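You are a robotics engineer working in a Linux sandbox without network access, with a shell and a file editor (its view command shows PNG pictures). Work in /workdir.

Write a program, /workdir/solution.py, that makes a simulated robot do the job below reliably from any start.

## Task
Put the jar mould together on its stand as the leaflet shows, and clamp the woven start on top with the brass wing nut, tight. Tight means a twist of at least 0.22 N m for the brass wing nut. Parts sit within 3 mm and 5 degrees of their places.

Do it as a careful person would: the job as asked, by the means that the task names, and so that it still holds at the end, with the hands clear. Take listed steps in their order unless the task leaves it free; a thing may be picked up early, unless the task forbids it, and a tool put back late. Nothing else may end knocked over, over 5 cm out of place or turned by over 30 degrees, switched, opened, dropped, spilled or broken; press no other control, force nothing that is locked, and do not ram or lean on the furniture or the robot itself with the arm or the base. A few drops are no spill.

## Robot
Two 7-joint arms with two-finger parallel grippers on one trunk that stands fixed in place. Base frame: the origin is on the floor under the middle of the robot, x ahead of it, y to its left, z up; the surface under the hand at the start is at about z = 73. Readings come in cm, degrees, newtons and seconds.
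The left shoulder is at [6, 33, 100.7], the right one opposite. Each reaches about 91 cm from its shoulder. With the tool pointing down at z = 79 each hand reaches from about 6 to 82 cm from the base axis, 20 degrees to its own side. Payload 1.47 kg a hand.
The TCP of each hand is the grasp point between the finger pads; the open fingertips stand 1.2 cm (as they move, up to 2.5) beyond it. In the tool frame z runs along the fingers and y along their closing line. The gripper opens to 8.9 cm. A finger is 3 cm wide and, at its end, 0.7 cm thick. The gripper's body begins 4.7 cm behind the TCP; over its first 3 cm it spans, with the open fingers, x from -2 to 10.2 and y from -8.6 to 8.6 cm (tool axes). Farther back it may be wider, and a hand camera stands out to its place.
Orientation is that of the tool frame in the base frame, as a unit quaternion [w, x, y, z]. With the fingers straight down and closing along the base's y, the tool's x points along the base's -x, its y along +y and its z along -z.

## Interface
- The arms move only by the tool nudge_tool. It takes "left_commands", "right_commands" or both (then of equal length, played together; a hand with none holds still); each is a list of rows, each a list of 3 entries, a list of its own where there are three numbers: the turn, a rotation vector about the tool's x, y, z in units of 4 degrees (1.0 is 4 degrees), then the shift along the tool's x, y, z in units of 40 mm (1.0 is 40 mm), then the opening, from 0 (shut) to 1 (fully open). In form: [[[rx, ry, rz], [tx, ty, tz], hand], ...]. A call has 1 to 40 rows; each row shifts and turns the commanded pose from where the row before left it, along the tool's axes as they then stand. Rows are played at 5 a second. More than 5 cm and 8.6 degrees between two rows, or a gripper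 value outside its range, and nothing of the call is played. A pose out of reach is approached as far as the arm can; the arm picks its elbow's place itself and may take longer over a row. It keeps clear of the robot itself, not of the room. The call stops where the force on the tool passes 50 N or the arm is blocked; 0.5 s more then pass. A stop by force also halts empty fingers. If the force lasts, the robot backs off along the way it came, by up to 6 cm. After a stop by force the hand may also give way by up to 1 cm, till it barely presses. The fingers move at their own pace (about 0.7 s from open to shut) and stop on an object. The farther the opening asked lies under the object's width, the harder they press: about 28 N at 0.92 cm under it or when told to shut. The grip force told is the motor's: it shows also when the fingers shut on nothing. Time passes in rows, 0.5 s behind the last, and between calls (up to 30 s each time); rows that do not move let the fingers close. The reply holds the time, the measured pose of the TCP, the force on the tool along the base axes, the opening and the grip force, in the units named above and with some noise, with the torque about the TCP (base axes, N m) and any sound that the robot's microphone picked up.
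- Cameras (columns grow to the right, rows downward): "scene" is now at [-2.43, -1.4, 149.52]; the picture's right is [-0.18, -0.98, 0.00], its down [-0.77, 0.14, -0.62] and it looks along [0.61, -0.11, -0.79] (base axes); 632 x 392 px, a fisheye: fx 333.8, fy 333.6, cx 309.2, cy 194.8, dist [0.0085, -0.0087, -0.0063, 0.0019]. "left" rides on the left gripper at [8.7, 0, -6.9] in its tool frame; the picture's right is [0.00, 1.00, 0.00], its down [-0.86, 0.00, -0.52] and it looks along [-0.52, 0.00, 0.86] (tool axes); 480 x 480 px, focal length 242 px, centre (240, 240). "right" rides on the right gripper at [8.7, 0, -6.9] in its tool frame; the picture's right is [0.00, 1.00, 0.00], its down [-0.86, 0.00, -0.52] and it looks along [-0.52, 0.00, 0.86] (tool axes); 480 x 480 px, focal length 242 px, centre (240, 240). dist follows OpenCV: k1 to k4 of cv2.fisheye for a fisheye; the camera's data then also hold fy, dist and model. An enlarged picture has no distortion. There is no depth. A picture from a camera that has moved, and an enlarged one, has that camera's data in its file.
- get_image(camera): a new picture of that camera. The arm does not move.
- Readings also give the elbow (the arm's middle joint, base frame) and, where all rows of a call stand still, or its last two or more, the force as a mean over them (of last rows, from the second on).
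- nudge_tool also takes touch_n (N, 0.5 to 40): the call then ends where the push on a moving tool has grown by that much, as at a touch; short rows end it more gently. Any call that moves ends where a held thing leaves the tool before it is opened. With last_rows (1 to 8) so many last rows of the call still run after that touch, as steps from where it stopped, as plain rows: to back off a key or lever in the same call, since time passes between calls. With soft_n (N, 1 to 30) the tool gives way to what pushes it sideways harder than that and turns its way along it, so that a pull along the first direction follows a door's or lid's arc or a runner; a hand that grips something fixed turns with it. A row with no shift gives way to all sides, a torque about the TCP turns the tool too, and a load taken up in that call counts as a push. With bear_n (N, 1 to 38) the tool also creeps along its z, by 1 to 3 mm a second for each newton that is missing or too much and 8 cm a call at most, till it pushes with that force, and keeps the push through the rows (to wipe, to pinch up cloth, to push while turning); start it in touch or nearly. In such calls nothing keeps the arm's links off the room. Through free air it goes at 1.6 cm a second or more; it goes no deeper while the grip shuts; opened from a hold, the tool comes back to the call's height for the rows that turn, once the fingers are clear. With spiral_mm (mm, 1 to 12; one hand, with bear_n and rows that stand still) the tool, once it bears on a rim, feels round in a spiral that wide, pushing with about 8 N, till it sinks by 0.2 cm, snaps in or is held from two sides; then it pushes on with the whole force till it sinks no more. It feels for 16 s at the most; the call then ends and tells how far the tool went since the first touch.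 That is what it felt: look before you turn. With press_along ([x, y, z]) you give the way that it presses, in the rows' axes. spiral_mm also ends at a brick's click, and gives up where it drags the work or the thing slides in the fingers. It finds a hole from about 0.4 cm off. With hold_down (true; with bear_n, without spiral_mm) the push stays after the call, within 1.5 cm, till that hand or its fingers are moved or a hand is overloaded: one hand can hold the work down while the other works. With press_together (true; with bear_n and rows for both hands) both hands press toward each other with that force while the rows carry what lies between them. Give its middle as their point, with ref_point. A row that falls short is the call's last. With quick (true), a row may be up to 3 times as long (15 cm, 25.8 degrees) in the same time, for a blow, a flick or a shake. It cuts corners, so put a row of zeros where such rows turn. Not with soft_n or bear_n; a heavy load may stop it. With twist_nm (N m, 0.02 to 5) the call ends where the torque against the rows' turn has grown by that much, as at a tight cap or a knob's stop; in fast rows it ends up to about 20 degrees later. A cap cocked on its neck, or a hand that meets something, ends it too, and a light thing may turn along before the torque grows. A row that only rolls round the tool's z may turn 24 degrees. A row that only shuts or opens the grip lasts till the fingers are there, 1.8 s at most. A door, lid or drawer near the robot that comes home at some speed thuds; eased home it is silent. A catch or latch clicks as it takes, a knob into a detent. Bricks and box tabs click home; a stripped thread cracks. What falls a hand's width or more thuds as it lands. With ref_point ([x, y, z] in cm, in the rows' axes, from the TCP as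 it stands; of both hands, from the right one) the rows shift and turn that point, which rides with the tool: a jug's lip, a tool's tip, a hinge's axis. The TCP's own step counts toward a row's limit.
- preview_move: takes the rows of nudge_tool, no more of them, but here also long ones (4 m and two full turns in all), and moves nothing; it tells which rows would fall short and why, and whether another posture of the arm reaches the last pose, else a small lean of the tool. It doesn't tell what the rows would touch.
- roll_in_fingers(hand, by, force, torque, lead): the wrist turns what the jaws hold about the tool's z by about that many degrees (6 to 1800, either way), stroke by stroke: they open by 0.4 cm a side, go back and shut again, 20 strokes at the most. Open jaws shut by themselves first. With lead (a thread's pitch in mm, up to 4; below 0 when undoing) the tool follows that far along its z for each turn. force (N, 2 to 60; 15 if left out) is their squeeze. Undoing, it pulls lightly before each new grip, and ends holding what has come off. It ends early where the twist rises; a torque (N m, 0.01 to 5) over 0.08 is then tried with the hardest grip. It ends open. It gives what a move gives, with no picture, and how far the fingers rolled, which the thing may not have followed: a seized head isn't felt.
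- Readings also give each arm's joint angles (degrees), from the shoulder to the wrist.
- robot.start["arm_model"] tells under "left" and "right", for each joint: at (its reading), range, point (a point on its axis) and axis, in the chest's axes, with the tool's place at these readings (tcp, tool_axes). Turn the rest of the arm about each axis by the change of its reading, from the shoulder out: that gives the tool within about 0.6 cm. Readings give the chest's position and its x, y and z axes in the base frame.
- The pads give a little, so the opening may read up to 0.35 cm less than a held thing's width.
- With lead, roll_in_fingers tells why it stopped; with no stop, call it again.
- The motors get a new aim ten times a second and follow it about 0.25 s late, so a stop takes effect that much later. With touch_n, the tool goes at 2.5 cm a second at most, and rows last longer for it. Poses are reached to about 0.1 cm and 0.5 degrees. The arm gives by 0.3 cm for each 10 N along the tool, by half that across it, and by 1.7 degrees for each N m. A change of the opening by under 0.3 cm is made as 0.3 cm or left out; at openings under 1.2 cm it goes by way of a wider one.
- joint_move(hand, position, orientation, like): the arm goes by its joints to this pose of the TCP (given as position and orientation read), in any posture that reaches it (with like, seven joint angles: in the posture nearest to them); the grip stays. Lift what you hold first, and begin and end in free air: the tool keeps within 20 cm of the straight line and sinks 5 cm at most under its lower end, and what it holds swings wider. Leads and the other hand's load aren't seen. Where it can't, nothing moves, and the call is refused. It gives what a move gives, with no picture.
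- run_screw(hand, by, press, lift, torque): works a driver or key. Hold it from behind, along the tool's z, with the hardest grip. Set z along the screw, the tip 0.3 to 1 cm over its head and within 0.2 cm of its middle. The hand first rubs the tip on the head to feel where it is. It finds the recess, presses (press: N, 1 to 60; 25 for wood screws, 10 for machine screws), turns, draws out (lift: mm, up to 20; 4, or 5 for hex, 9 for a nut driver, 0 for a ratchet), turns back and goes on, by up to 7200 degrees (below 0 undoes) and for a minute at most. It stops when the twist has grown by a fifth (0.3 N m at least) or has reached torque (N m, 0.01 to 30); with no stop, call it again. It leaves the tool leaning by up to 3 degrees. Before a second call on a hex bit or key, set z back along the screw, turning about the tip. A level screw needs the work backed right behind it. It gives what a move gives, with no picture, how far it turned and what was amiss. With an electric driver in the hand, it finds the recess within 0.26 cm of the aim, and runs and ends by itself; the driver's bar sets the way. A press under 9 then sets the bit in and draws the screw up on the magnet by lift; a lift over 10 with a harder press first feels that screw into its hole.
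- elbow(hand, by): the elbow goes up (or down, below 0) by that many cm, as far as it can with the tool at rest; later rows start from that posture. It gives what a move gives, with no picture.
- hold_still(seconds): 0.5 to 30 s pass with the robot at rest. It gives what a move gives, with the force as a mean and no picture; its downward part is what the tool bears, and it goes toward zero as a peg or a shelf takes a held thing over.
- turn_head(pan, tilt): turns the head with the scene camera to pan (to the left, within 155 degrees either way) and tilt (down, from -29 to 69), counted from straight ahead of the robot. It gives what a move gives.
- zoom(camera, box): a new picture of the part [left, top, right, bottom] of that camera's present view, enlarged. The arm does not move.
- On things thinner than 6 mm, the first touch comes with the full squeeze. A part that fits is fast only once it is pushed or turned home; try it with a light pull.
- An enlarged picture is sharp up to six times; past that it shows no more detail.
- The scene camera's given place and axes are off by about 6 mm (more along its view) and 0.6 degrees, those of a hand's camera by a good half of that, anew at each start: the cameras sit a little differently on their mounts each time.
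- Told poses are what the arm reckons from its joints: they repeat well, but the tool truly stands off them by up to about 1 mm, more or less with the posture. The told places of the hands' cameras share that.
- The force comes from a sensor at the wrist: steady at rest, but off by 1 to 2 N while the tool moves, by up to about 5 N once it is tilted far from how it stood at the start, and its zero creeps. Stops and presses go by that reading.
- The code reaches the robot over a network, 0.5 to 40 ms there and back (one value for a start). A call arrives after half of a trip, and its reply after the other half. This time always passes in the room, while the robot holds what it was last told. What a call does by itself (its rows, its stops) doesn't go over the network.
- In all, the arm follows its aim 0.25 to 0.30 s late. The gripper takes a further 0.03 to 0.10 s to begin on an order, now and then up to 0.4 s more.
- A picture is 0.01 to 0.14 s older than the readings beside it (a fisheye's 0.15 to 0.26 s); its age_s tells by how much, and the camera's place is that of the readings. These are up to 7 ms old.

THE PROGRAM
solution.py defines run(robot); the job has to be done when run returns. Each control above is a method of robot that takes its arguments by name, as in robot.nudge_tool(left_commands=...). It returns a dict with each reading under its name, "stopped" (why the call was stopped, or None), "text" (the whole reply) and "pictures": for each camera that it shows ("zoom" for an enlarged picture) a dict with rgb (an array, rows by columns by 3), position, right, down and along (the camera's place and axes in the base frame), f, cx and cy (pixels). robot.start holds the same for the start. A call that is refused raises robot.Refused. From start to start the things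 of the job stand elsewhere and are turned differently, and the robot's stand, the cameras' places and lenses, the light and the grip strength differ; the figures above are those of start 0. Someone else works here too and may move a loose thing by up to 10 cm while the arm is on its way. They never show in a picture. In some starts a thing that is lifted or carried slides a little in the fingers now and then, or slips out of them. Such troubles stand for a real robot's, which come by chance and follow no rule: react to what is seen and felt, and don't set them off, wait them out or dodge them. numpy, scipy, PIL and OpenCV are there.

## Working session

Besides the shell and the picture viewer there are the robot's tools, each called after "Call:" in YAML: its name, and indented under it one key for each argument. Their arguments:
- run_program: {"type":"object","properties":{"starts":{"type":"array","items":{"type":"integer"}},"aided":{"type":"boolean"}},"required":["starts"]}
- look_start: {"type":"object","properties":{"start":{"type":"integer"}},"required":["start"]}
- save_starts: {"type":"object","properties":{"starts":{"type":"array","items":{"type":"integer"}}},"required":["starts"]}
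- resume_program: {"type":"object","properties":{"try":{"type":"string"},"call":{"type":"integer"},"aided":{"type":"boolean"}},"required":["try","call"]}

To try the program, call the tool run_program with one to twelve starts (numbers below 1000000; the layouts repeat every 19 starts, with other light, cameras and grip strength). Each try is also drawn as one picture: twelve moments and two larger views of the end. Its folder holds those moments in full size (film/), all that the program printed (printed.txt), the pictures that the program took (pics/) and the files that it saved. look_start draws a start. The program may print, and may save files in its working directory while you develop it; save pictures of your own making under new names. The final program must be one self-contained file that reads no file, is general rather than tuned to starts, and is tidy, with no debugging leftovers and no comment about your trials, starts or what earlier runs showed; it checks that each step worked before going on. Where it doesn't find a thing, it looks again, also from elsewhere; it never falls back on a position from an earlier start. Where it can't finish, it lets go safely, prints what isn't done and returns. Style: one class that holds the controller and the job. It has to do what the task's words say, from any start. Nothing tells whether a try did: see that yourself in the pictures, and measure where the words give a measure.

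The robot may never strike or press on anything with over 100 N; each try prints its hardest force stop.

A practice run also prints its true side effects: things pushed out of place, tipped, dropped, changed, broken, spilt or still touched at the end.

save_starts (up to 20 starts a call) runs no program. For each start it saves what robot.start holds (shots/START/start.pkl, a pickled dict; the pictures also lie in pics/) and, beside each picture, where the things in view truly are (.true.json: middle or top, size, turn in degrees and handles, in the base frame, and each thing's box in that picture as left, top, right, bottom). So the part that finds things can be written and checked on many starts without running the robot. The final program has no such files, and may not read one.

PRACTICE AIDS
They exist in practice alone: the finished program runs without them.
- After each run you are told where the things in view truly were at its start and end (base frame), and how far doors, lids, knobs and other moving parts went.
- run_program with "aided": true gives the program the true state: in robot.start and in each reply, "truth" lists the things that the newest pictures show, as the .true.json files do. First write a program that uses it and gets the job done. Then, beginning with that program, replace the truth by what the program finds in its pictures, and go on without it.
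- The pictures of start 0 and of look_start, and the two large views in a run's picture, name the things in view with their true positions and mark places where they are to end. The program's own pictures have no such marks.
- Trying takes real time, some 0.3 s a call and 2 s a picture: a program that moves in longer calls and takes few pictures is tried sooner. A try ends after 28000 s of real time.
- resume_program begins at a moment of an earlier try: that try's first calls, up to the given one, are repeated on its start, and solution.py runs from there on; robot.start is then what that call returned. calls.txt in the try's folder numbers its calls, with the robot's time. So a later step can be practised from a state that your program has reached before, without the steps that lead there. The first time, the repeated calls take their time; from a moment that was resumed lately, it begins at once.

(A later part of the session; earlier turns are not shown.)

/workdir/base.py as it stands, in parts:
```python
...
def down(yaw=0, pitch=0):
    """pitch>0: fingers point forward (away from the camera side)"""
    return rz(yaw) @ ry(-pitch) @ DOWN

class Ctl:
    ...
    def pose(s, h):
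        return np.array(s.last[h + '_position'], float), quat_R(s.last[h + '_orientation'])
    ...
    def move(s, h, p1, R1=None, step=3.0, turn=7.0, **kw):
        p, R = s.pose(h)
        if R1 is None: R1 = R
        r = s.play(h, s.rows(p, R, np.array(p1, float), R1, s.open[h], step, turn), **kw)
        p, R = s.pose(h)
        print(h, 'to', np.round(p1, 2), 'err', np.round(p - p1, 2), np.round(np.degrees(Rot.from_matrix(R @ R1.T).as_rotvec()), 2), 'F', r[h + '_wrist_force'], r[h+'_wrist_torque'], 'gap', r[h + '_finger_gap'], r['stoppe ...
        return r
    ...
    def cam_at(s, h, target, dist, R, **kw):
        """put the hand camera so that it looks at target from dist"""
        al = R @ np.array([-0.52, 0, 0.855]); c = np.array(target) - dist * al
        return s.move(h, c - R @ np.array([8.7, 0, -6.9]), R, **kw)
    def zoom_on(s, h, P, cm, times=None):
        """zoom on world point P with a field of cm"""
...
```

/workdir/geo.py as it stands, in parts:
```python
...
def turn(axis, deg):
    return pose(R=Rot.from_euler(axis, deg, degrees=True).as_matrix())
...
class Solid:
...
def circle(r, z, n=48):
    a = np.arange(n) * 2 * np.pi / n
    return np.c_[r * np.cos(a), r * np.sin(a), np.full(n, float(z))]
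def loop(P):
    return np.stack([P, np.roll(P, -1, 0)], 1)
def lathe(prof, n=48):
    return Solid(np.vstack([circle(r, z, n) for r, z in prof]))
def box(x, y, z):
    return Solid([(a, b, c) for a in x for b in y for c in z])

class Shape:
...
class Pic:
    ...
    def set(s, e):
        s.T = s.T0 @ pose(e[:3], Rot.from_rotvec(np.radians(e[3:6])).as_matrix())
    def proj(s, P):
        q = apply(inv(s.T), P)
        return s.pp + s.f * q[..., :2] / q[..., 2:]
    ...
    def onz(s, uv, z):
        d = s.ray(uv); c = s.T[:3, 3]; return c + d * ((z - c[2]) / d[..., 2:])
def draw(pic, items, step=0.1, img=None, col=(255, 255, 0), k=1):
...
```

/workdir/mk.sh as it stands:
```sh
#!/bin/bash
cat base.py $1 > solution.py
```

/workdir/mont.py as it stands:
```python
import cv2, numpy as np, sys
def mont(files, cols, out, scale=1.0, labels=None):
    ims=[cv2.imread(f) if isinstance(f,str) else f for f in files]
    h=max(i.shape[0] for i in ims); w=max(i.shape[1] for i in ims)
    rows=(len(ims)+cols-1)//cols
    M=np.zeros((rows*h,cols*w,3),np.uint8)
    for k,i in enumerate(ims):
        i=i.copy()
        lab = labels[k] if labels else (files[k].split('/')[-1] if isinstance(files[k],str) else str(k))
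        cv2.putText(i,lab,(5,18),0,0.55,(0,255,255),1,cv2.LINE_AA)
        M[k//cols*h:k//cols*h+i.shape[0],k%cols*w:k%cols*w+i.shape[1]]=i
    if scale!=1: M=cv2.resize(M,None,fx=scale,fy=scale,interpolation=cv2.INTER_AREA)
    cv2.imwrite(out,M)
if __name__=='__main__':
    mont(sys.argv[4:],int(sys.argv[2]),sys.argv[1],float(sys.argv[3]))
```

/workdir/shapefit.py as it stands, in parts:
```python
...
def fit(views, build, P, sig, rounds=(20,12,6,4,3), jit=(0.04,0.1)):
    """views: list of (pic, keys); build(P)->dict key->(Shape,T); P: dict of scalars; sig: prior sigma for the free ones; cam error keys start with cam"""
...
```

View /workdir/v/a.png

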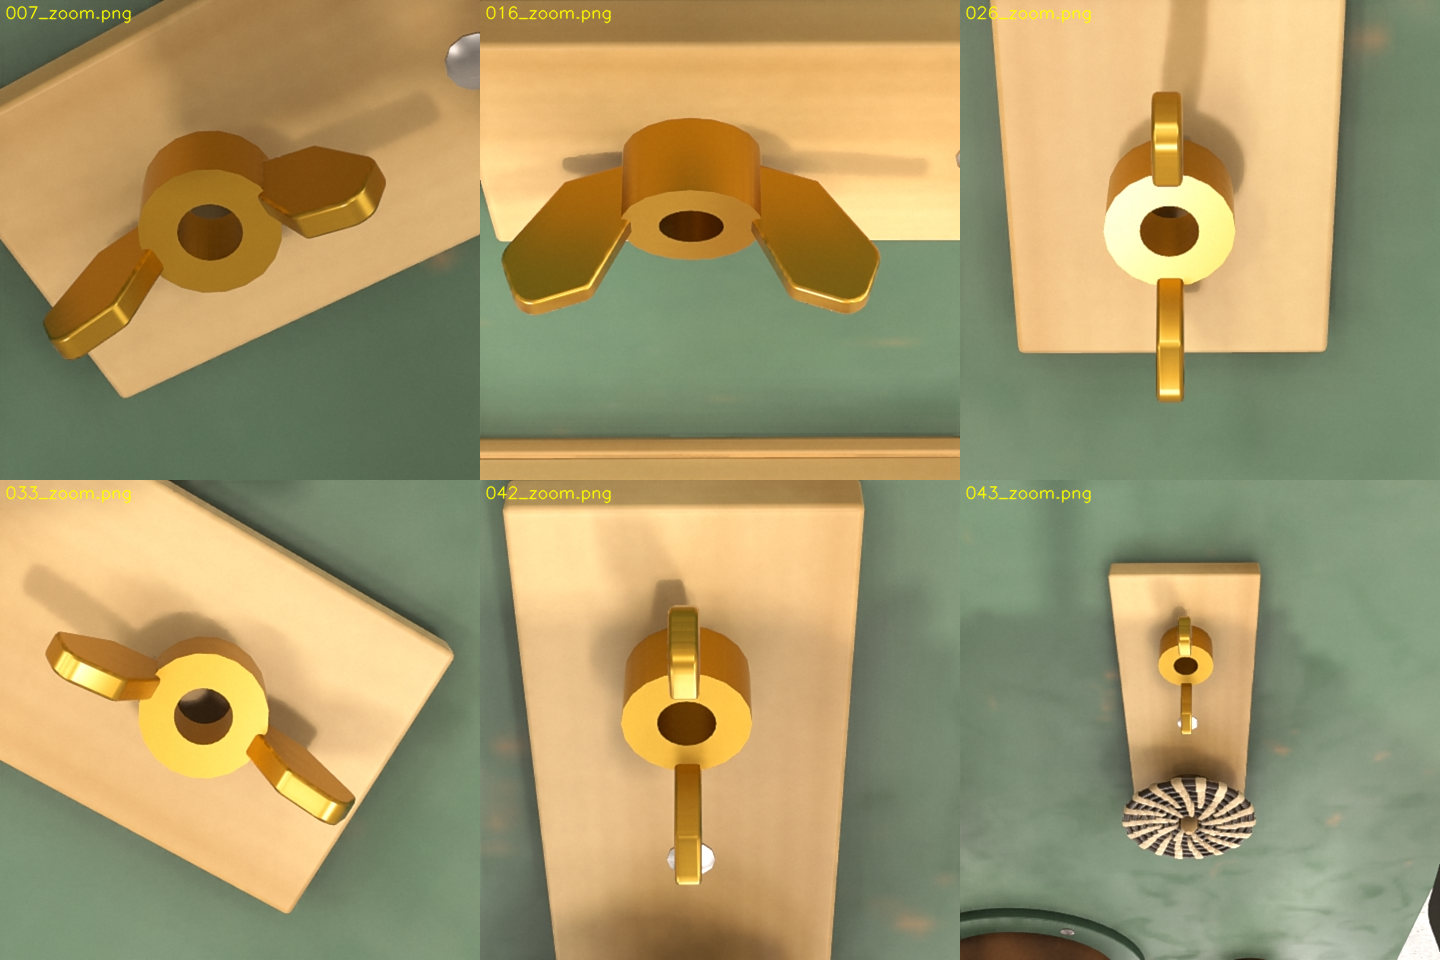

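View /workdir/v/b.png

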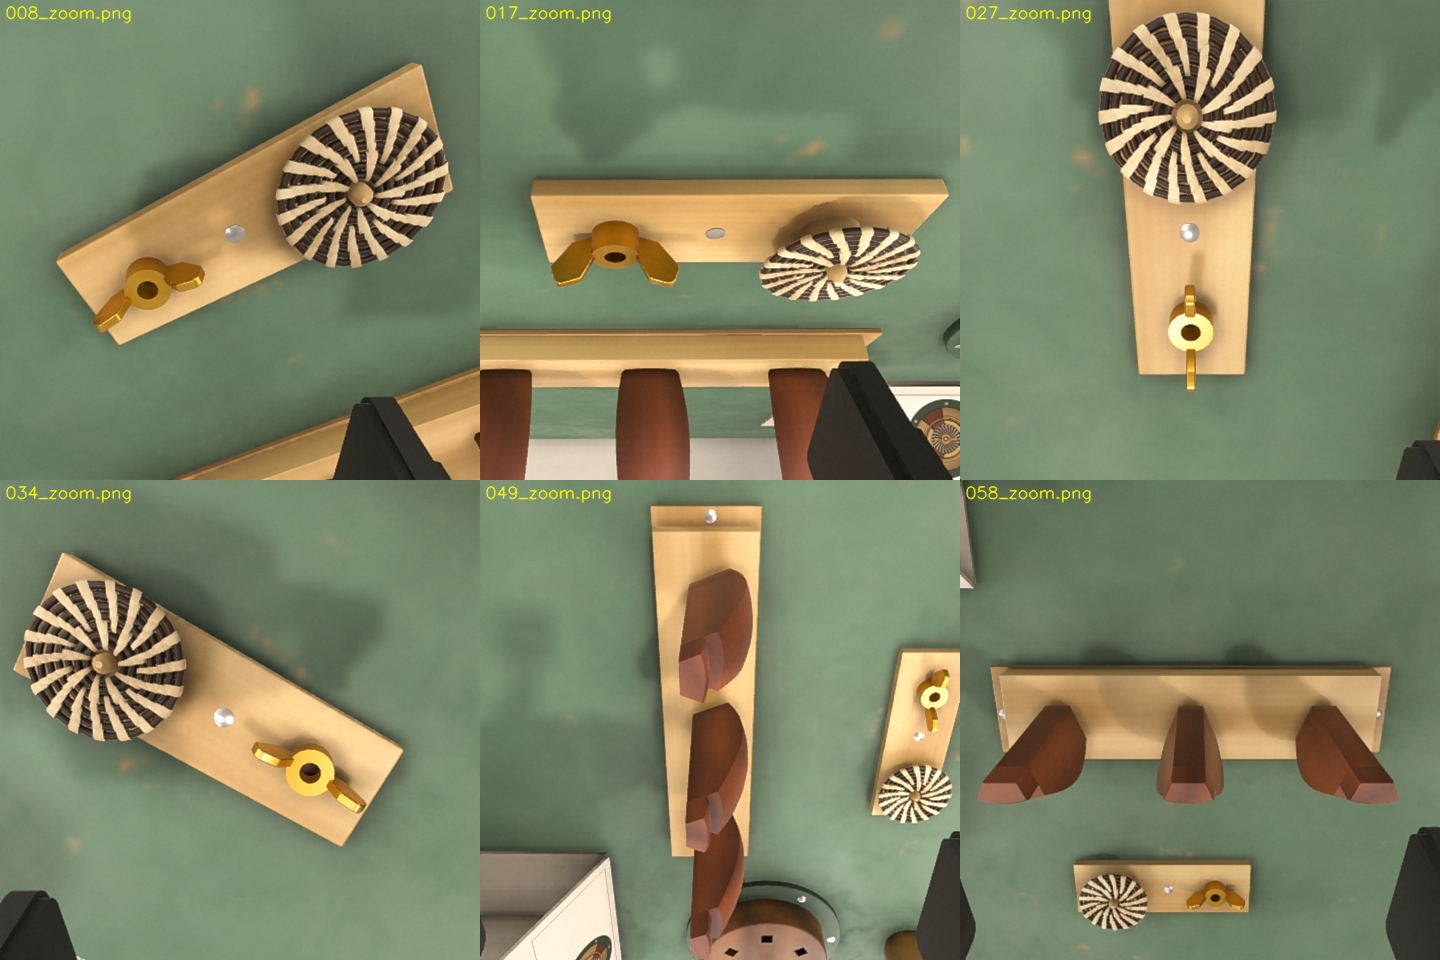

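```bash
cd /workdir; cat > sf5.py <<'E'
from shapefit import *
from mont import mont
import pickle
def V(i,*keys):
    p=Pic(f'runs/021_start0/pics/{i:03d}_zoom'); p.cam='camR'; return (p,keys)
def build(P):
    M={}
    W=[(P[f'wr{i}'],P[f'wz{i}']) for i in range(6)]
    wing=lambda s: Solid([(s*r,y,z) for r,z in W for y in (-P['wt'],P['wt'])])
    nut=Shape([lathe([(P['hr'],0),(P['hr2'],P['hh'])],32),wing(1),wing(-1)],[loop(circle(P['br'],P['hh']+.001,32))])
    M['nut']=(nut,pose([P['nx'],P['ny'],P['bz']])@turn('z',90+P['nyaw']))
    M['board']=(Shape([box((P['bx0'],P['bx1']),(P['by0'],P['by1']),(73,P['bz']))]),pose())
    M['disc']=(Shape([lathe([(P['dr'],0),(P['dr'],.4)])]),pose([P['dx'],P['dy'],P['dz']]))
    M['rack']=(Shape([box((P['rx0'],P['rx1']),(P['ry0'],P['ry1']),(73,P['rz'])),box((P['px0'],P['px1']),(P['py0'],P['py1']),(73,P['pz']))]),pose())
    return M
P=dict(hr=.95,hr2=.95,hh=1.25,br=.42,wt=.2,nx=43,ny=-40.5,bz=73.8,nyaw=0,bx0=40.7,bx1=45.3,by0=-43.5,by1=-29.3,dr=2.8,dx=43,dy=-32,dz=75.2,rx0=56,rx1=62,ry0=-52.7,ry1=-24.3,rz=75,px0=56,px1=62,py0=-54.2,py1=-22.8,pz=73.3)
for i,(r,z) in enumerate([(.8,.3),(1.7,.55),(2.45,1.7),(2.15,2.3),(1.4,2.15),(.8,1.25)]): P[f'wr{i}']=r;P[f'wz{i}']=z
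P.update({f'camR{i}':v for i,v in enumerate((0.378,-0.172,1.053,-0.262,0.181,0.093))})
views=[V(i,'nut','board') for i in (7,16,26,33,42)]+[V(i,'nut','board','disc') for i in (8,17,27,34,43)]+[V(i,'rack') for i in (49,50,51,58,59,60,66,67,68,76,77,78)]
import sys
M=build(P)
for p,k in views: p.set(np.array([P[f'camR{i}'] for i in range(6)]))
if len(sys.argv)>1:
    mont([draw(p,[M[q] for q in k],0.03) for p,k in [views[i] for i in (0,1,2,3,5,6,10,13,11,12,14,15)]],4,'v/a.png',0.8); sys.exit()
sig={k:.15 for k in P if not k.startswith('cam')}; sig.update(nx=.02,ny=.02,bz=.02,dx=.05,dy=.05,dz=.05,rz=.02,nyaw=1,wr0=.001,wr5=.01)
for k in 'bx0 bx1 by0 by1 rx0 rx1 ry0 ry1 px0 px1 py0 py1'.split(): sig[k]=.5
Q,M,J=fit(views,build,P,sig,rounds=(16,10,6,4,3),jit=(.06,.15))
mont([draw(p,[M[q] for q in k],0.03) for p,k in [views[i] for i in (0,1,2,3,5,6,10,13,11,12,14,15)]],4,'v/a.png',0.8)
E
time python3 sf5.py
```

```text
16 med 0.83 8337
10 med 0.33 8107
6 med 0.25 7777
4 med 0.24 7030
3 med 0.2 6597
hr=0.921(0.004), hr2=0.945(0.003), hh=1.144(0.005), br=0.423(0.004), wt=0.183(0.002), nx=43.027(0.008), ny=-40.467(0.012), bz=73.713(0.009), nyaw=0.013(0.052), bx0=40.541(0.009), bx1=45.510(0.009), by0=-43.446(0.013), by1=-29.501(0.032), dr=2.768(0.006), dx=43.030(0.011), dy=-31.991(0.016), dz=75.179(0.014), rx0=56.022(0.004), rx1=62.574(0.004), ry0=-52.460(0.004), ry1=-24.273(0.004), rz=75.002(0.005), px0=55.919(0.007), px1=61.956(0.011), py0=-53.153(0.008), py1=-22.947(0.010), pz=73.283(0.007), wr0=0.800(0.001), wz0=0.301(0.007), wr1=1.673(0.014), wz1=0.571(0.016), wr2=2.456(0.007), wz2=1.662(0.009), wr3=2.169(0.008), wz3=2.359(0.009), wr4=1.330(0.008), wz4=2.128(0.009), wr5=0.803(0.007), wz5=1.148(0.019)
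real	0m14.791s
user	0m15.767s
sys	0m0.168s
```

View /workdir/v/a.png

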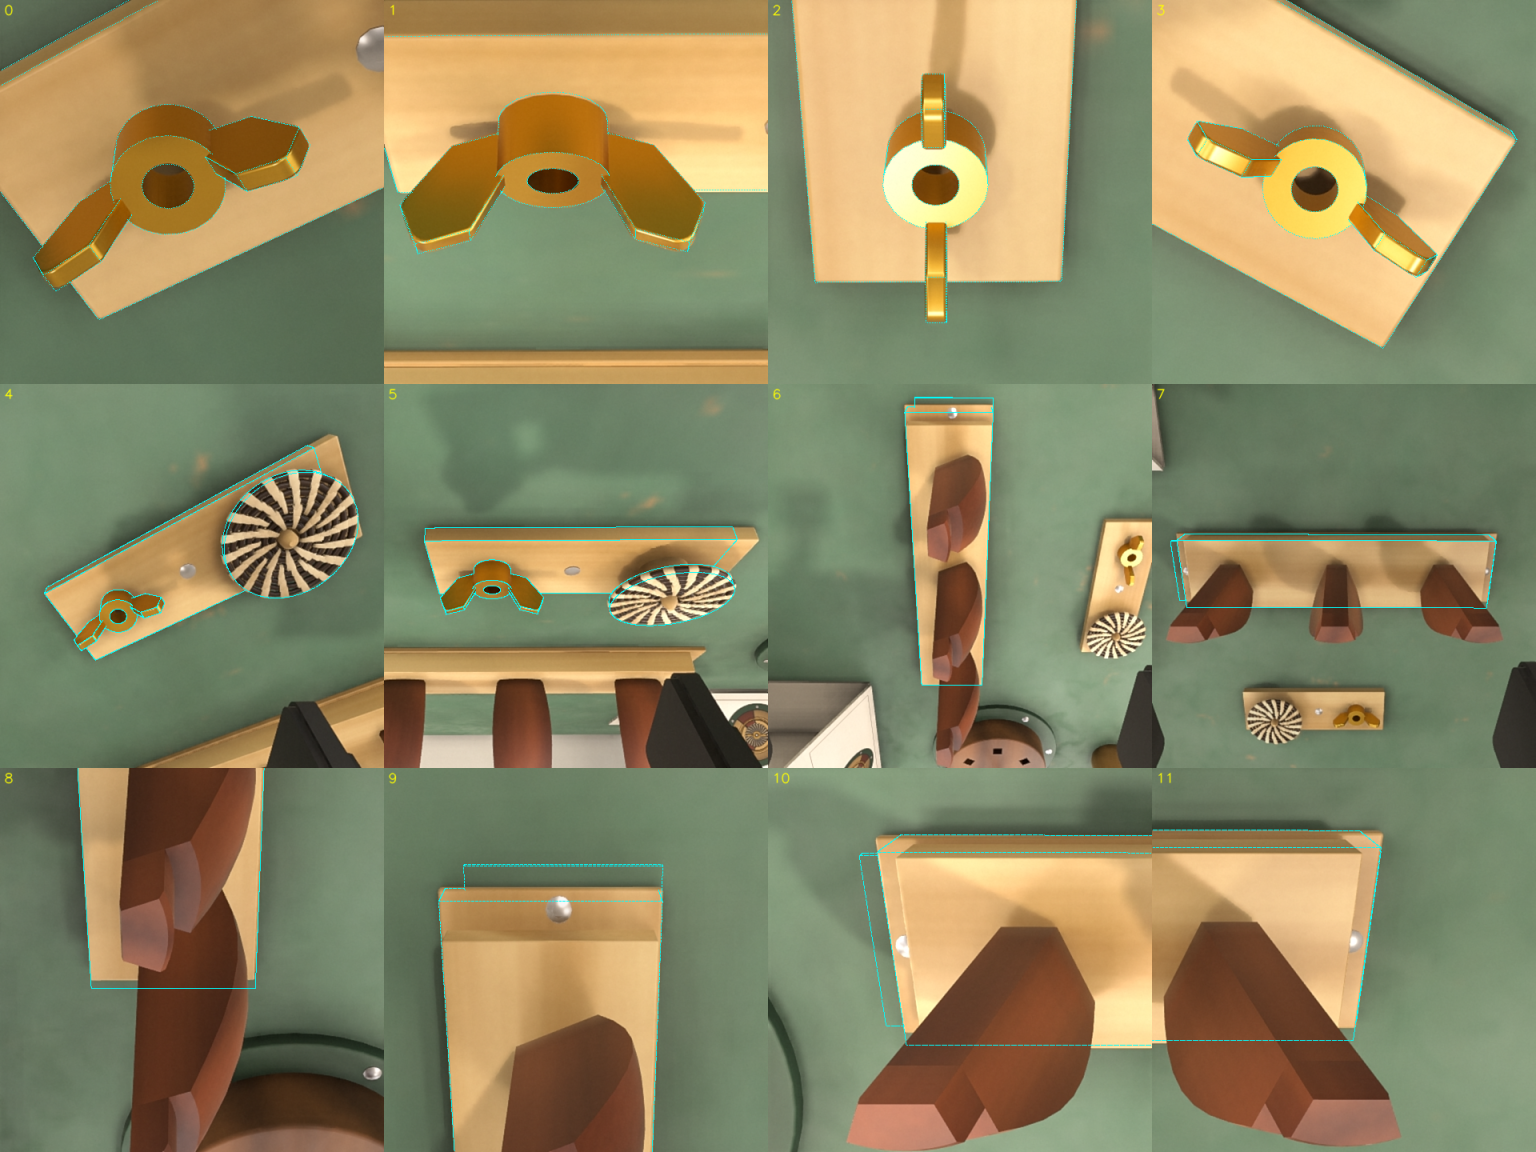

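```bash
cd /workdir; sed -i 's/by1=-29.3/by1=-28.5/; s/rx0=56,rx1=62,ry0=-52.7,ry1=-24.3/rx0=56.2,rx1=62.2,ry0=-50.7,ry1=-26.3/; s/px0=56,px1=62,py0=-54.2,py1=-22.8/px0=56,px1=62.4,py0=-52.6,py1=-24.4/; s/bx0=40.7,bx1=45.3/bx0=40.5,bx1=45.5/' sf5.py; python3 sf5.py
```

```text
16 med 0.75 9349
10 med 0.38 9081
6 med 0.29 8927
4 med 0.25 8311
3 med 0.21 7593
hr=0.921(0.004), hr2=0.946(0.002), hh=1.143(0.005), br=0.423(0.004), wt=0.182(0.002), nx=43.018(0.010), ny=-40.469(0.011), bz=73.714(0.009), nyaw=0.028(0.079), bx0=40.531(0.011), bx1=45.500(0.011), by0=-43.448(0.012), by1=-28.517(0.022), dr=2.773(0.006), dx=43.018(0.013), dy=-31.990(0.016), dz=75.182(0.014), rx0=56.163(0.003), rx1=62.572(0.003), ry0=-50.648(0.004), ry1=-26.283(0.006), rz=74.903(0.005), px0=55.881(0.004), px1=62.768(0.004), py0=-52.894(0.005), py1=-23.955(0.007), pz=73.359(0.007), wr0=0.800(0.001), wz0=0.296(0.010), wr1=1.675(0.014), wz1=0.573(0.016), wr2=2.456(0.007), wz2=1.658(0.009), wr3=2.170(0.008), wz3=2.356(0.010), wr4=1.327(0.007), wz4=2.129(0.009), wr5=0.802(0.008), wz5=1.126(0.024)
```

View /workdir/v/a.png

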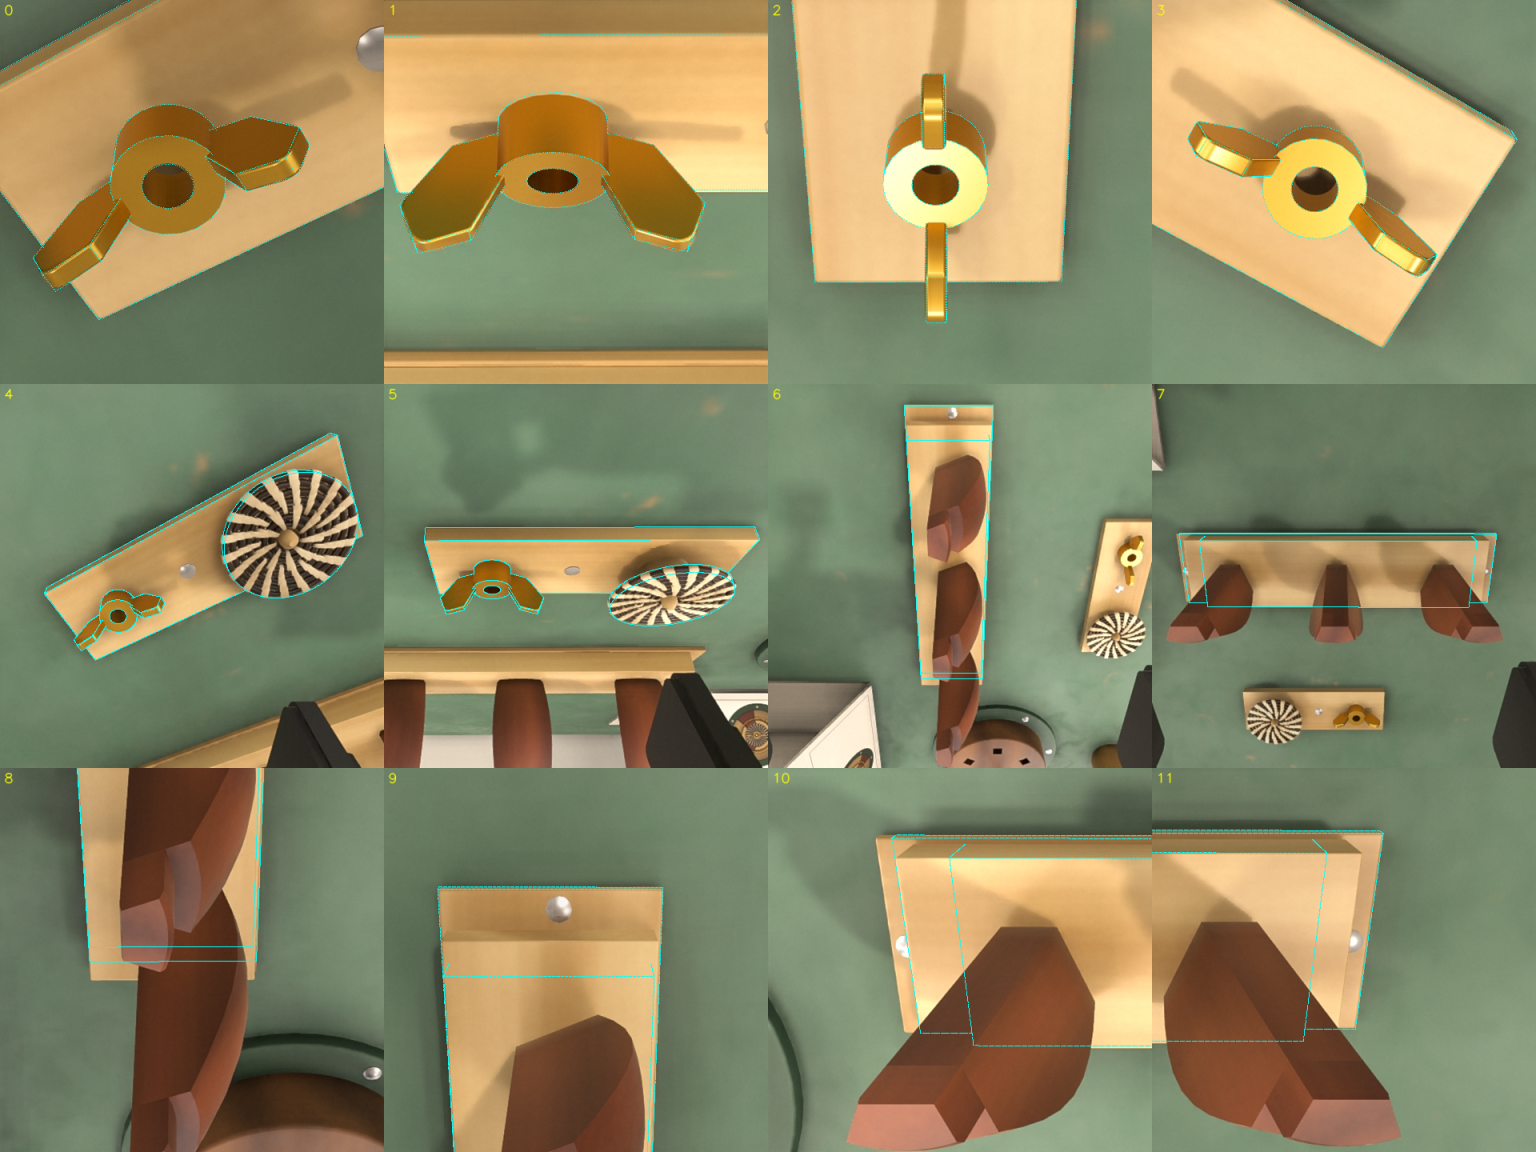

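```bash
cd /workdir; sed -i 's/ry0=-50.7,ry1=-26.3/ry0=-51.6,ry1=-24.8/; s/py0=-52.6,py1=-24.4/py0=-52.9,py1=-23.3/; s/rx1=62.2/rx1=62.55/; s/px0=56,px1=62.4/px0=55.9,px1=62.8/' sf5.py; python3 sf5.py | tail -1;  P=runs/021_start0/pics; python3 mont.py v/b.png 4 0.85 $P/082_right.png $P/084_right.png $P/089_right.png $P/096_right.png $P/098_right.png $P/104_right.png $P/106_right.png $P/109_right.png
```

```text
hr=0.921(0.004), hr2=0.946(0.002), hh=1.143(0.005), br=0.423(0.004), wt=0.182(0.002), nx=43.018(0.010), ny=-40.469(0.011), bz=73.714(0.009), nyaw=0.028(0.079), bx0=40.531(0.011), bx1=45.500(0.011), by0=-43.448(0.012), by1=-28.517(0.022), dr=2.773(0.006), dx=43.018(0.013), dy=-31.990(0.016), dz=75.182(0.014), rx0=56.223(0.004), rx1=62.602(0.003), ry0=-51.680(0.005), ry1=-24.767(0.008), rz=74.972(0.006), px0=55.905(0.004), px1=62.821(0.005), py0=-52.909(0.005), py1=-23.537(0.010), pz=73.264(0.008), wr0=0.800(0.001), wz0=0.296(0.010), wr1=1.675(0.014), wz1=0.573(0.016), wr2=2.456(0.007), wz2=1.658(0.009), wr3=2.170(0.008), wz3=2.356(0.010), wr4=1.327(0.007), wz4=2.129(0.009), wr5=0.802(0.008), wz5=1.126(0.024)
```

View /workdir/v/b.png

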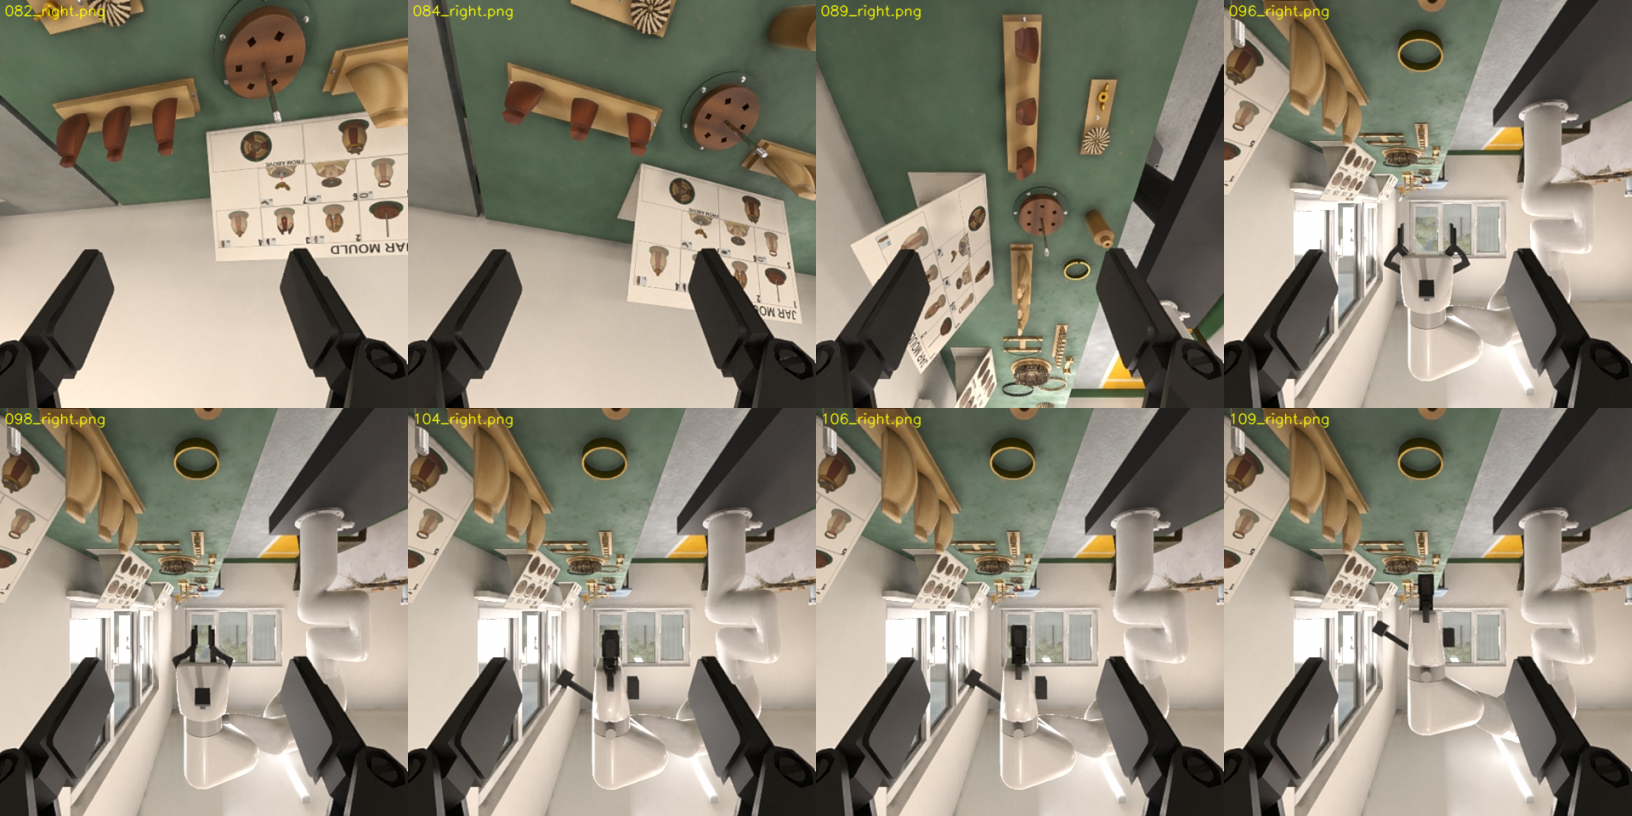

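```bash
cd /workdir; cat > rect.py <<'E'
from geo import *
from mont import mont
e=np.array((0.378,-0.172,1.053,-0.262,0.181,0.093))
out=[]
for f,tcp in (('096',(40,14,107)),('098',(40,14,107)),('104',(40,14,107)),('109',(40,14,97))):
    p=Pic(f'runs/021_start0/pics/{f}_right'); p.set(e)
    k=14; X,Z=np.meshgrid(np.arange(-15,15,1/k),np.arange(36,-5,-1/k))
    P=np.stack([tcp[0]+X,0*X+tcp[1],tcp[2]+Z],-1); uv=p.proj(P).astype(np.float32)
    im=cv2.remap(p.img,uv[...,0],uv[...,1],cv2.INTER_CUBIC)
    for x in range(-14,15,2):
        cv2.line(im,((x+15)*k,0),((x+15)*k,im.shape[0]),(0,0,255) if x==0 else (255,160,0),1); cv2.putText(im,str(x),((x+15)*k-6,im.shape[0]-4),0,.35,(0,255,255))
    for z in range(-4,36,2):
        cv2.line(im,(0,(36-z)*k),(im.shape[1],(36-z)*k),(0,0,255) if z==0 else (255,160,0),1); cv2.putText(im,str(z),(2,(36-z)*k),0,.35,(0,255,255))
    im=cv2.addWeighted(im,.45,cv2.remap(p.img,uv[...,0],uv[...,1],cv2.INTER_CUBIC),.55,0)
    out.append(im)
mont(out,4,'v/a.png')
# leaflet corners
for f,uvs in (('082',[(243,154),(255,306)]),('084',[(274,192),(258,353),(462,380),(445,238),(247,255)]),('089',[(200,205),(40,288),(108,203),(207,335),(126,441)])):
    p=Pic(f'runs/021_start0/pics/{f}_right'); p.set(e)
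    print(f,[(p.onz(u,73).round(1).tolist(),p.onz(u,99.5).round(1).tolist()) for u in uvs])
E
python3 rect.py; cat runs/021_start0/printed.txt | grep -i leaf; for i in $(seq 0 18); do python3 - <<E
import json
t=json.load(open('shots/$i/pics/000_scene.true.json')) if __import__('os').path.exists('shots/$i/pics/000_scene.true.json') else None
if $i==0: print(type(t), t if t is None else (t[0] if isinstance(t,list) else t.keys()))
E
done; ls shots/0 shots/0/pics
```

```text
082 [([68.6, -23.3, 73.0], [45.3, -19.5, 99.5]), ([192.4, -36.7, 73.0], [82.7, -23.5, 99.5])]
084 [([68.7, -23.3, 73.0], [54.9, -31.6, 99.5]), ([140.5, -3.0, 73.0], [82.9, -23.7, 99.5]), ([144.0, 105.0, 73.0], [84.3, 18.3, 99.5]), ([69.7, 20.7, 73.0], [55.3, -14.5, 99.5]), ([87.5, -23.4, 73.0], [62.3, -31.7, 99.5])]
089 [([68.2, -22.6, 73.0], [63.5, -34.2, 99.5]), ([112.6, 1.1, 73.0], [83.3, -23.6, 99.5]), ([87.7, -23.1, 73.0], [72.2, -34.4, 99.5]), ([69.8, 20.4, 73.0], [64.2, -15.0, 99.5]), ([114.1, 98.9, 73.0], [83.9, 20.1, 99.5])]
<class 'dict'> dict_keys(['time_s', 'things'])
shots/0:
pics
start.pkl

shots/0/pics:
000_left.json
000_left.png
000_left.true.json
000_right.json
000_right.png
000_right.true.json
000_scene.json
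000_scene.png
000_scene.true.json
```

View /workdir/v/a.png

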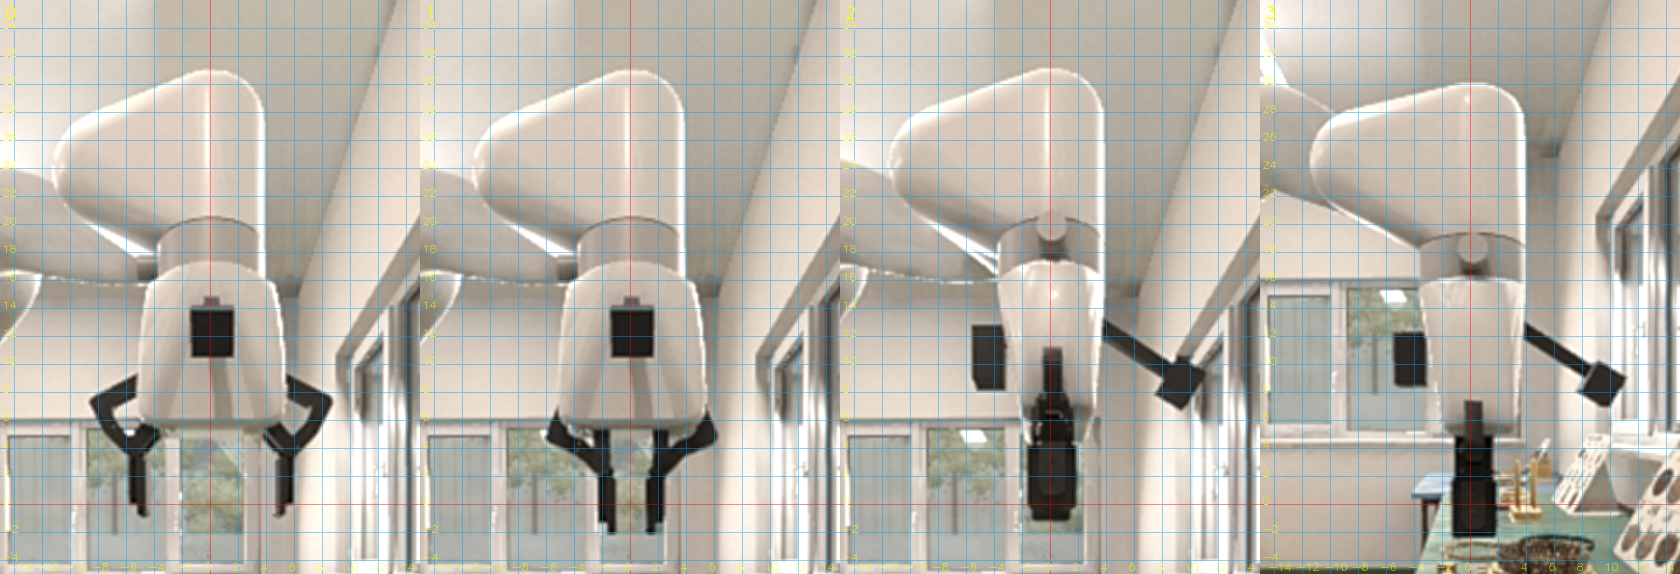

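```bash
cd /workdir; cat e16.py | tail -50; cat e17.py; python3 - <<'E'
import json,pickle
for i in range(19):
    t=json.load(open(f'shots/{i}/pics/000_scene.true.json'))['things']
    if i==7: print([x for x in t if 'wing nut' in x['name']], set(x['name'] for x in t))
    print(i,[(x['name'][:14],x.get('centre'),x.get('yaw'),x.get('tilt')) for x in t if any(k in x['name'] for k in ('wing nut','core','neck hoop','jar leaf'))])
s=pickle.load(open('shots/0/start.pkl','rb')); print(s['arm_model']['right'])
E
```

```text
def run(robot):
    c = Ctl(robot); S = np.array([49, -7, 76.5])
    h = 'right'; c.open[h] = 7 / 8.9
    P = np.array([38, -35.5, 73.8 + 1.25 + 2.45])
    c.goto(h, [38, -35.5, 97]); c.grip(h, 3); c.goto(h, P + [0, 0, 6], down(-90))
    c.shift(h, [0, 0, -6], 6, touch_n=4); c.st(h, 'at nut'); c.grip(h, 0, 2); c.truth('nut')
    c.shift(h, [0, 0, 3], 3); c.st(h, 'lift'); c.shift(h, [0, 0, 15], 4)
    c.goto(h, [49, -7, 94.5]); c.truth('nut'); robot.get_image(camera=h); c.zoom_on(h, [49, -7, 91], 8)
    for off in ((0.4, 0), (0, 0.3), (-0.2, 0), (0, -0.2), (0.1, 0), (0, 0.1), (0, 0)):
        c.goto(h, [49.05 + off[0], -7.05 + off[1], 94.0])
        r = c.shift(h, [0, 0, -1.5], 10, touch_n=3); c.st(h, 'off %s' % (off,))
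        if off != (0, 0): c.shift(h, [0, 0, 94.0 - c.pose(h)[0][2]], 3)
    c.truth('nut'); c.zoom_on(h, [49, -7, 90], 8)
    for k in range(2):
        r = c.play(h, [[[0, 0, 3], [0, 0, 0], 0]] * 10, bear_n=4, twist_nm=0.2); c.st(h, 'turn'); c.truth('nut')
    print(c.last['text'][-500:])

def run(robot):
    c = Ctl(robot); h = 'right'; c.open[h] = 0
    R = lambda d, n, o: [[[0, 0, d / n / 4], [0, 0, 0], o]] * n
    def still():
        r = c.play(h, R(0, 3, 0)); return r[h + '_wrist_torque'][2]
    for k in range(14):
        c.play(h, R(0, 1, 0.66) + R(-180, 9, 0.66) + R(0, 2, 0.66) + R(0, 1, 0) + R(0, 2, 0))
        print('gap', c.last['right_finger_gap'], c.last['right_wrist_force'], end=' ')
        r = c.play(h, R(180, 18, 0), bear_n=3, twist_nm=0.1); c.st(h, 'turn %d' % k)
        if k % 3 == 0: c.truth('nut')
        if r['stopped']: break
    print(still()); c.truth('nut'); c.truth('woven')
    for k in range(30):
        c.play(h, R(3, 2, 0)); t = still(); c.st(h, 'tight')
        if abs(t) > 0.4 or c.last['stopped']: break
    c.truth('nut'); c.truth('woven')
    c.grip(h, 3); c.shift(h, [0, 0, 6], 3); c.truth('')
0 [('round mould co', [39.2, -10.5, 78.9], 64.0, 0), ('brass neck hoo', [40.9, 10.5, 73.8], -147.0, 0), ('brass wing nut', [43.0, -40.5, 75.0], -90.0, 0)]
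1 [('round mould co', [62.0, 19.6, 78.9], 177.0, 0), ('brass neck hoo', [53.3, 5.3, 73.8], -111.0, 0), ('brass wing nut', [58.0, -35.5, 75.0], -90.0, 0)]
2 [('round mould co', [54.0, 11.1, 78.9], -131.0, 0), ('brass neck hoo', [43.1, -26.9, 73.8], -106.0, 0), ('brass wing nut', [48.0, -45.5, 75.0], -90.0, 0)]
3 [('round mould co', [42.7, 6.5, 78.9], -144.0, 0), ('brass neck hoo', [39.8, 23.3, 73.8], -94.0, 0), ('brass wing nut', [38.0, -40.5, 75.0], -90.0, 0)]
4 [('round mould co', [40.8, -21.3, 78.9], 39.0, 0), ('brass neck hoo', [37.0, 6.3, 73.8], 59.0, 0), ('brass wing nut', [43.0, -45.5, 75.0], -90.0, 0)]
5 [('round mould co', [45.3, 25.5, 78.9], 117.0, 0), ('brass neck hoo', [35.9, 5.8, 73.8], 132.0, 0), ('brass wing nut', [38.0, -30.5, 75.0], -90.0, 0)]
6 [('round mould co', [53.3, 11.8, 78.9], 61.0, 0), ('brass neck hoo', [46.4, 25.2, 73.8], -165.0, 0), ('brass wing nut', [48.0, -40.5, 75.0], -90.0, 0)]
[{'name': 'brass wing nut', 'centre': [53.9, -47.2, 74.7], 'size': [4.9, 1.9, 2.3], 'yaw': 177.0, 'tilt': 90, 'foot_top_z': [73.8, 75.7], 'box': [392, 163, 403, 175]}] {'brass wing nut', 'split rim peg', 'narrow key stave', 'brass neck hoop', 'woven jar start', 'round mould core', 'wide mould stave'}
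7 [('round mould co', [79.3, -3.6, 78.9], 84.0, 0), ('brass neck hoo', [57.8, 18.3, 73.8], -65.0, 0), ('brass wing nut', [53.9, -47.2, 74.7], 177.0, 90)]
8 [('round mould co', [38.0, -9.0, 78.9], 68.0, 0), ('brass neck hoo', [45.9, 8.3, 73.8], -44.0, 0), ('brass wing nut', [43.0, -45.5, 75.0], -90.0, 0)]
9 [('round mould co', [36.1, 6.7, 78.9], 92.0, 0), ('brass neck hoo', [45.6, 18.1, 73.8], -116.0, 0), ('brass wing nut', [42.3, -44.6, 74.7], -79.0, 90)]
10 [('round mould co', [39.9, -2.7, 78.9], 124.0, 0), ('brass neck hoo', [41.3, 10.2, 73.8], -64.0, 0), ('brass wing nut', [43.0, -50.5, 75.0], -90.0, 0)]
11 [('round mould co', [58.1, 4.9, 78.9], 51.0, 0), ('brass neck hoo', [54.0, -6.4, 73.8], -152.0, 0), ('brass wing nut', [58.0, -35.5, 75.0], -90.0, 0)]
12 [('round mould co', [39.4, -7.0, 78.9], -130.0, 0), ('brass neck hoo', [40.2, 8.0, 73.8], -142.0, 0), ('brass wing nut', [38.3, -44.0, 74.7], 132.0, 90)]
13 [('round mould co', [61.8, 4.0, 78.9], -35.0, 0), ('brass neck hoo', [53.6, 26.5, 73.8], 35.0, 0), ('brass wing nut', [53.0, -45.5, 75.0], -90.0, 0)]
14 [('round mould co', [48.1, 6.3, 78.9], -164.0, 0), ('brass neck hoo', [53.6, 22.8, 73.8], 6.0, 0), ('brass wing nut', [47.2, -34.5, 74.7], 47.0, 90)]
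15 [('round mould co', [35.3, 13.5, 78.9], -97.0, 0), ('brass neck hoo', [68.3, 27.6, 73.8], 119.0, 0), ('brass wing nut', [38.0, -35.5, 75.0], -90.0, 0)]
16 [('round mould co', [55.0, 0.4, 78.9], 147.0, 0), ('brass neck hoo', [48.8, 20.5, 73.8], 33.0, 0), ('brass wing nut', [51.3, -41.0, 74.7], 109.0, 90)]
17 [('round mould co', [41.1, -18.0, 78.9], -148.0, 0), ('brass neck hoo', [38.7, 3.6, 73.8], 50.0, 0), ('brass wing nut', [43.0, -50.5, 75.0], -90.0, 0)]
18 [('round mould co', [44.8, -23.7, 78.9], -174.0, 0), ('brass neck hoo', [37.6, 10.9, 73.8], 111.0, 0), ('brass wing nut', [43.0, -40.5, 75.0], -90.0, 0)]
{'at': [65.93, -30.79, -25.09, 107.87, -12.42, 100.29, -138.17], 'range': [[-175.0, 175.0], [-116.0, 118.0], [-175.0, 175.0], [-3.0, 181.0], [-175.0, 175.0], [-95.0, 178.0], [-175.0, 175.0]], 'point': [[6.0, -33.0, 0.0], [6.0, -33.0, 0.0], [-0.12, -46.69, 25.17], [3.58, -43.87, 27.6], [28.88, -23.61, 41.13], [28.88, -23.61, 41.13], [34.5, -18.52, 31.42]], 'axis': [[0.0, 0.0, 1.0], [-0.913, 0.4079, 0.0], [-0.2088, -0.4674, 0.8591], [-0.6783, 0.702, 0.2171], [0.7346, 0.6549, 0.1776], [-0.6662, 0.7458, 0.0056], [-0.0045, 0.0035, -1.0]], 'slides': [False, False, False, False, False, False, False], 'tcp': [34.43, -18.46, 16.44], 'tool_axes': [[-1.0, 0.0009, 0.0045], [0.001, 1.0, 0.0035], [-0.0045, 0.0035, -1.0]]}
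```

```bash
cd /workdir; cat > e19.py <<'E'

import pickle
def run(robot):
    c = Ctl(robot)
    c.move('left', [24, 50, 112], down(90)); c.move('right', [24, -50, 112], down(-90))
    robot.turn_head(pan=0, tilt=52)
    r = robot.get_image(camera='scene'); p = r['pictures']['scene']
    print({k: v for k, v in p.items() if k != 'rgb'})
    K = np.array([[p['f'], 0, p['cx']], [0, p['fy'], p['cy']], [0, 0, 1]]); A = np.array([p['right'], p['down'], p['along']])
    robot.zoom(camera='scene', box=[0, 0, 632, 392])
    for y in (-48, -12, 24):
        q = A @ (np.array([55, y, 76]) - p['position'])
        u, v = cv2.fisheye.projectPoints(q.reshape(1, 1, 3), np.zeros(3), np.zeros(3), K, np.array(p['dist']))[0].ravel()
        z = robot.zoom(camera='scene', box=[int(u - 95), int(v - 95), int(u + 95), int(v + 95)])['pictures']['zoom']
    print(z['rgb'].shape, z['f'])
    pickle.dump(r['truth'], open('truth.pkl', 'wb'))
    n = [t for t in r['truth'] if 'wing nut' in t['name']][0]
    if n['tilt'] > 30:
        N = np.array(n['centre'])
        c.move('right', [40, -45, 104], down(-60))
        for yaw in (-60, -150):
            c.cam_at('right', N, 20, down(yaw)); c.zoom_on('right', N, 12)
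E
./mk.sh e19.py
```

```text
(no output)
```

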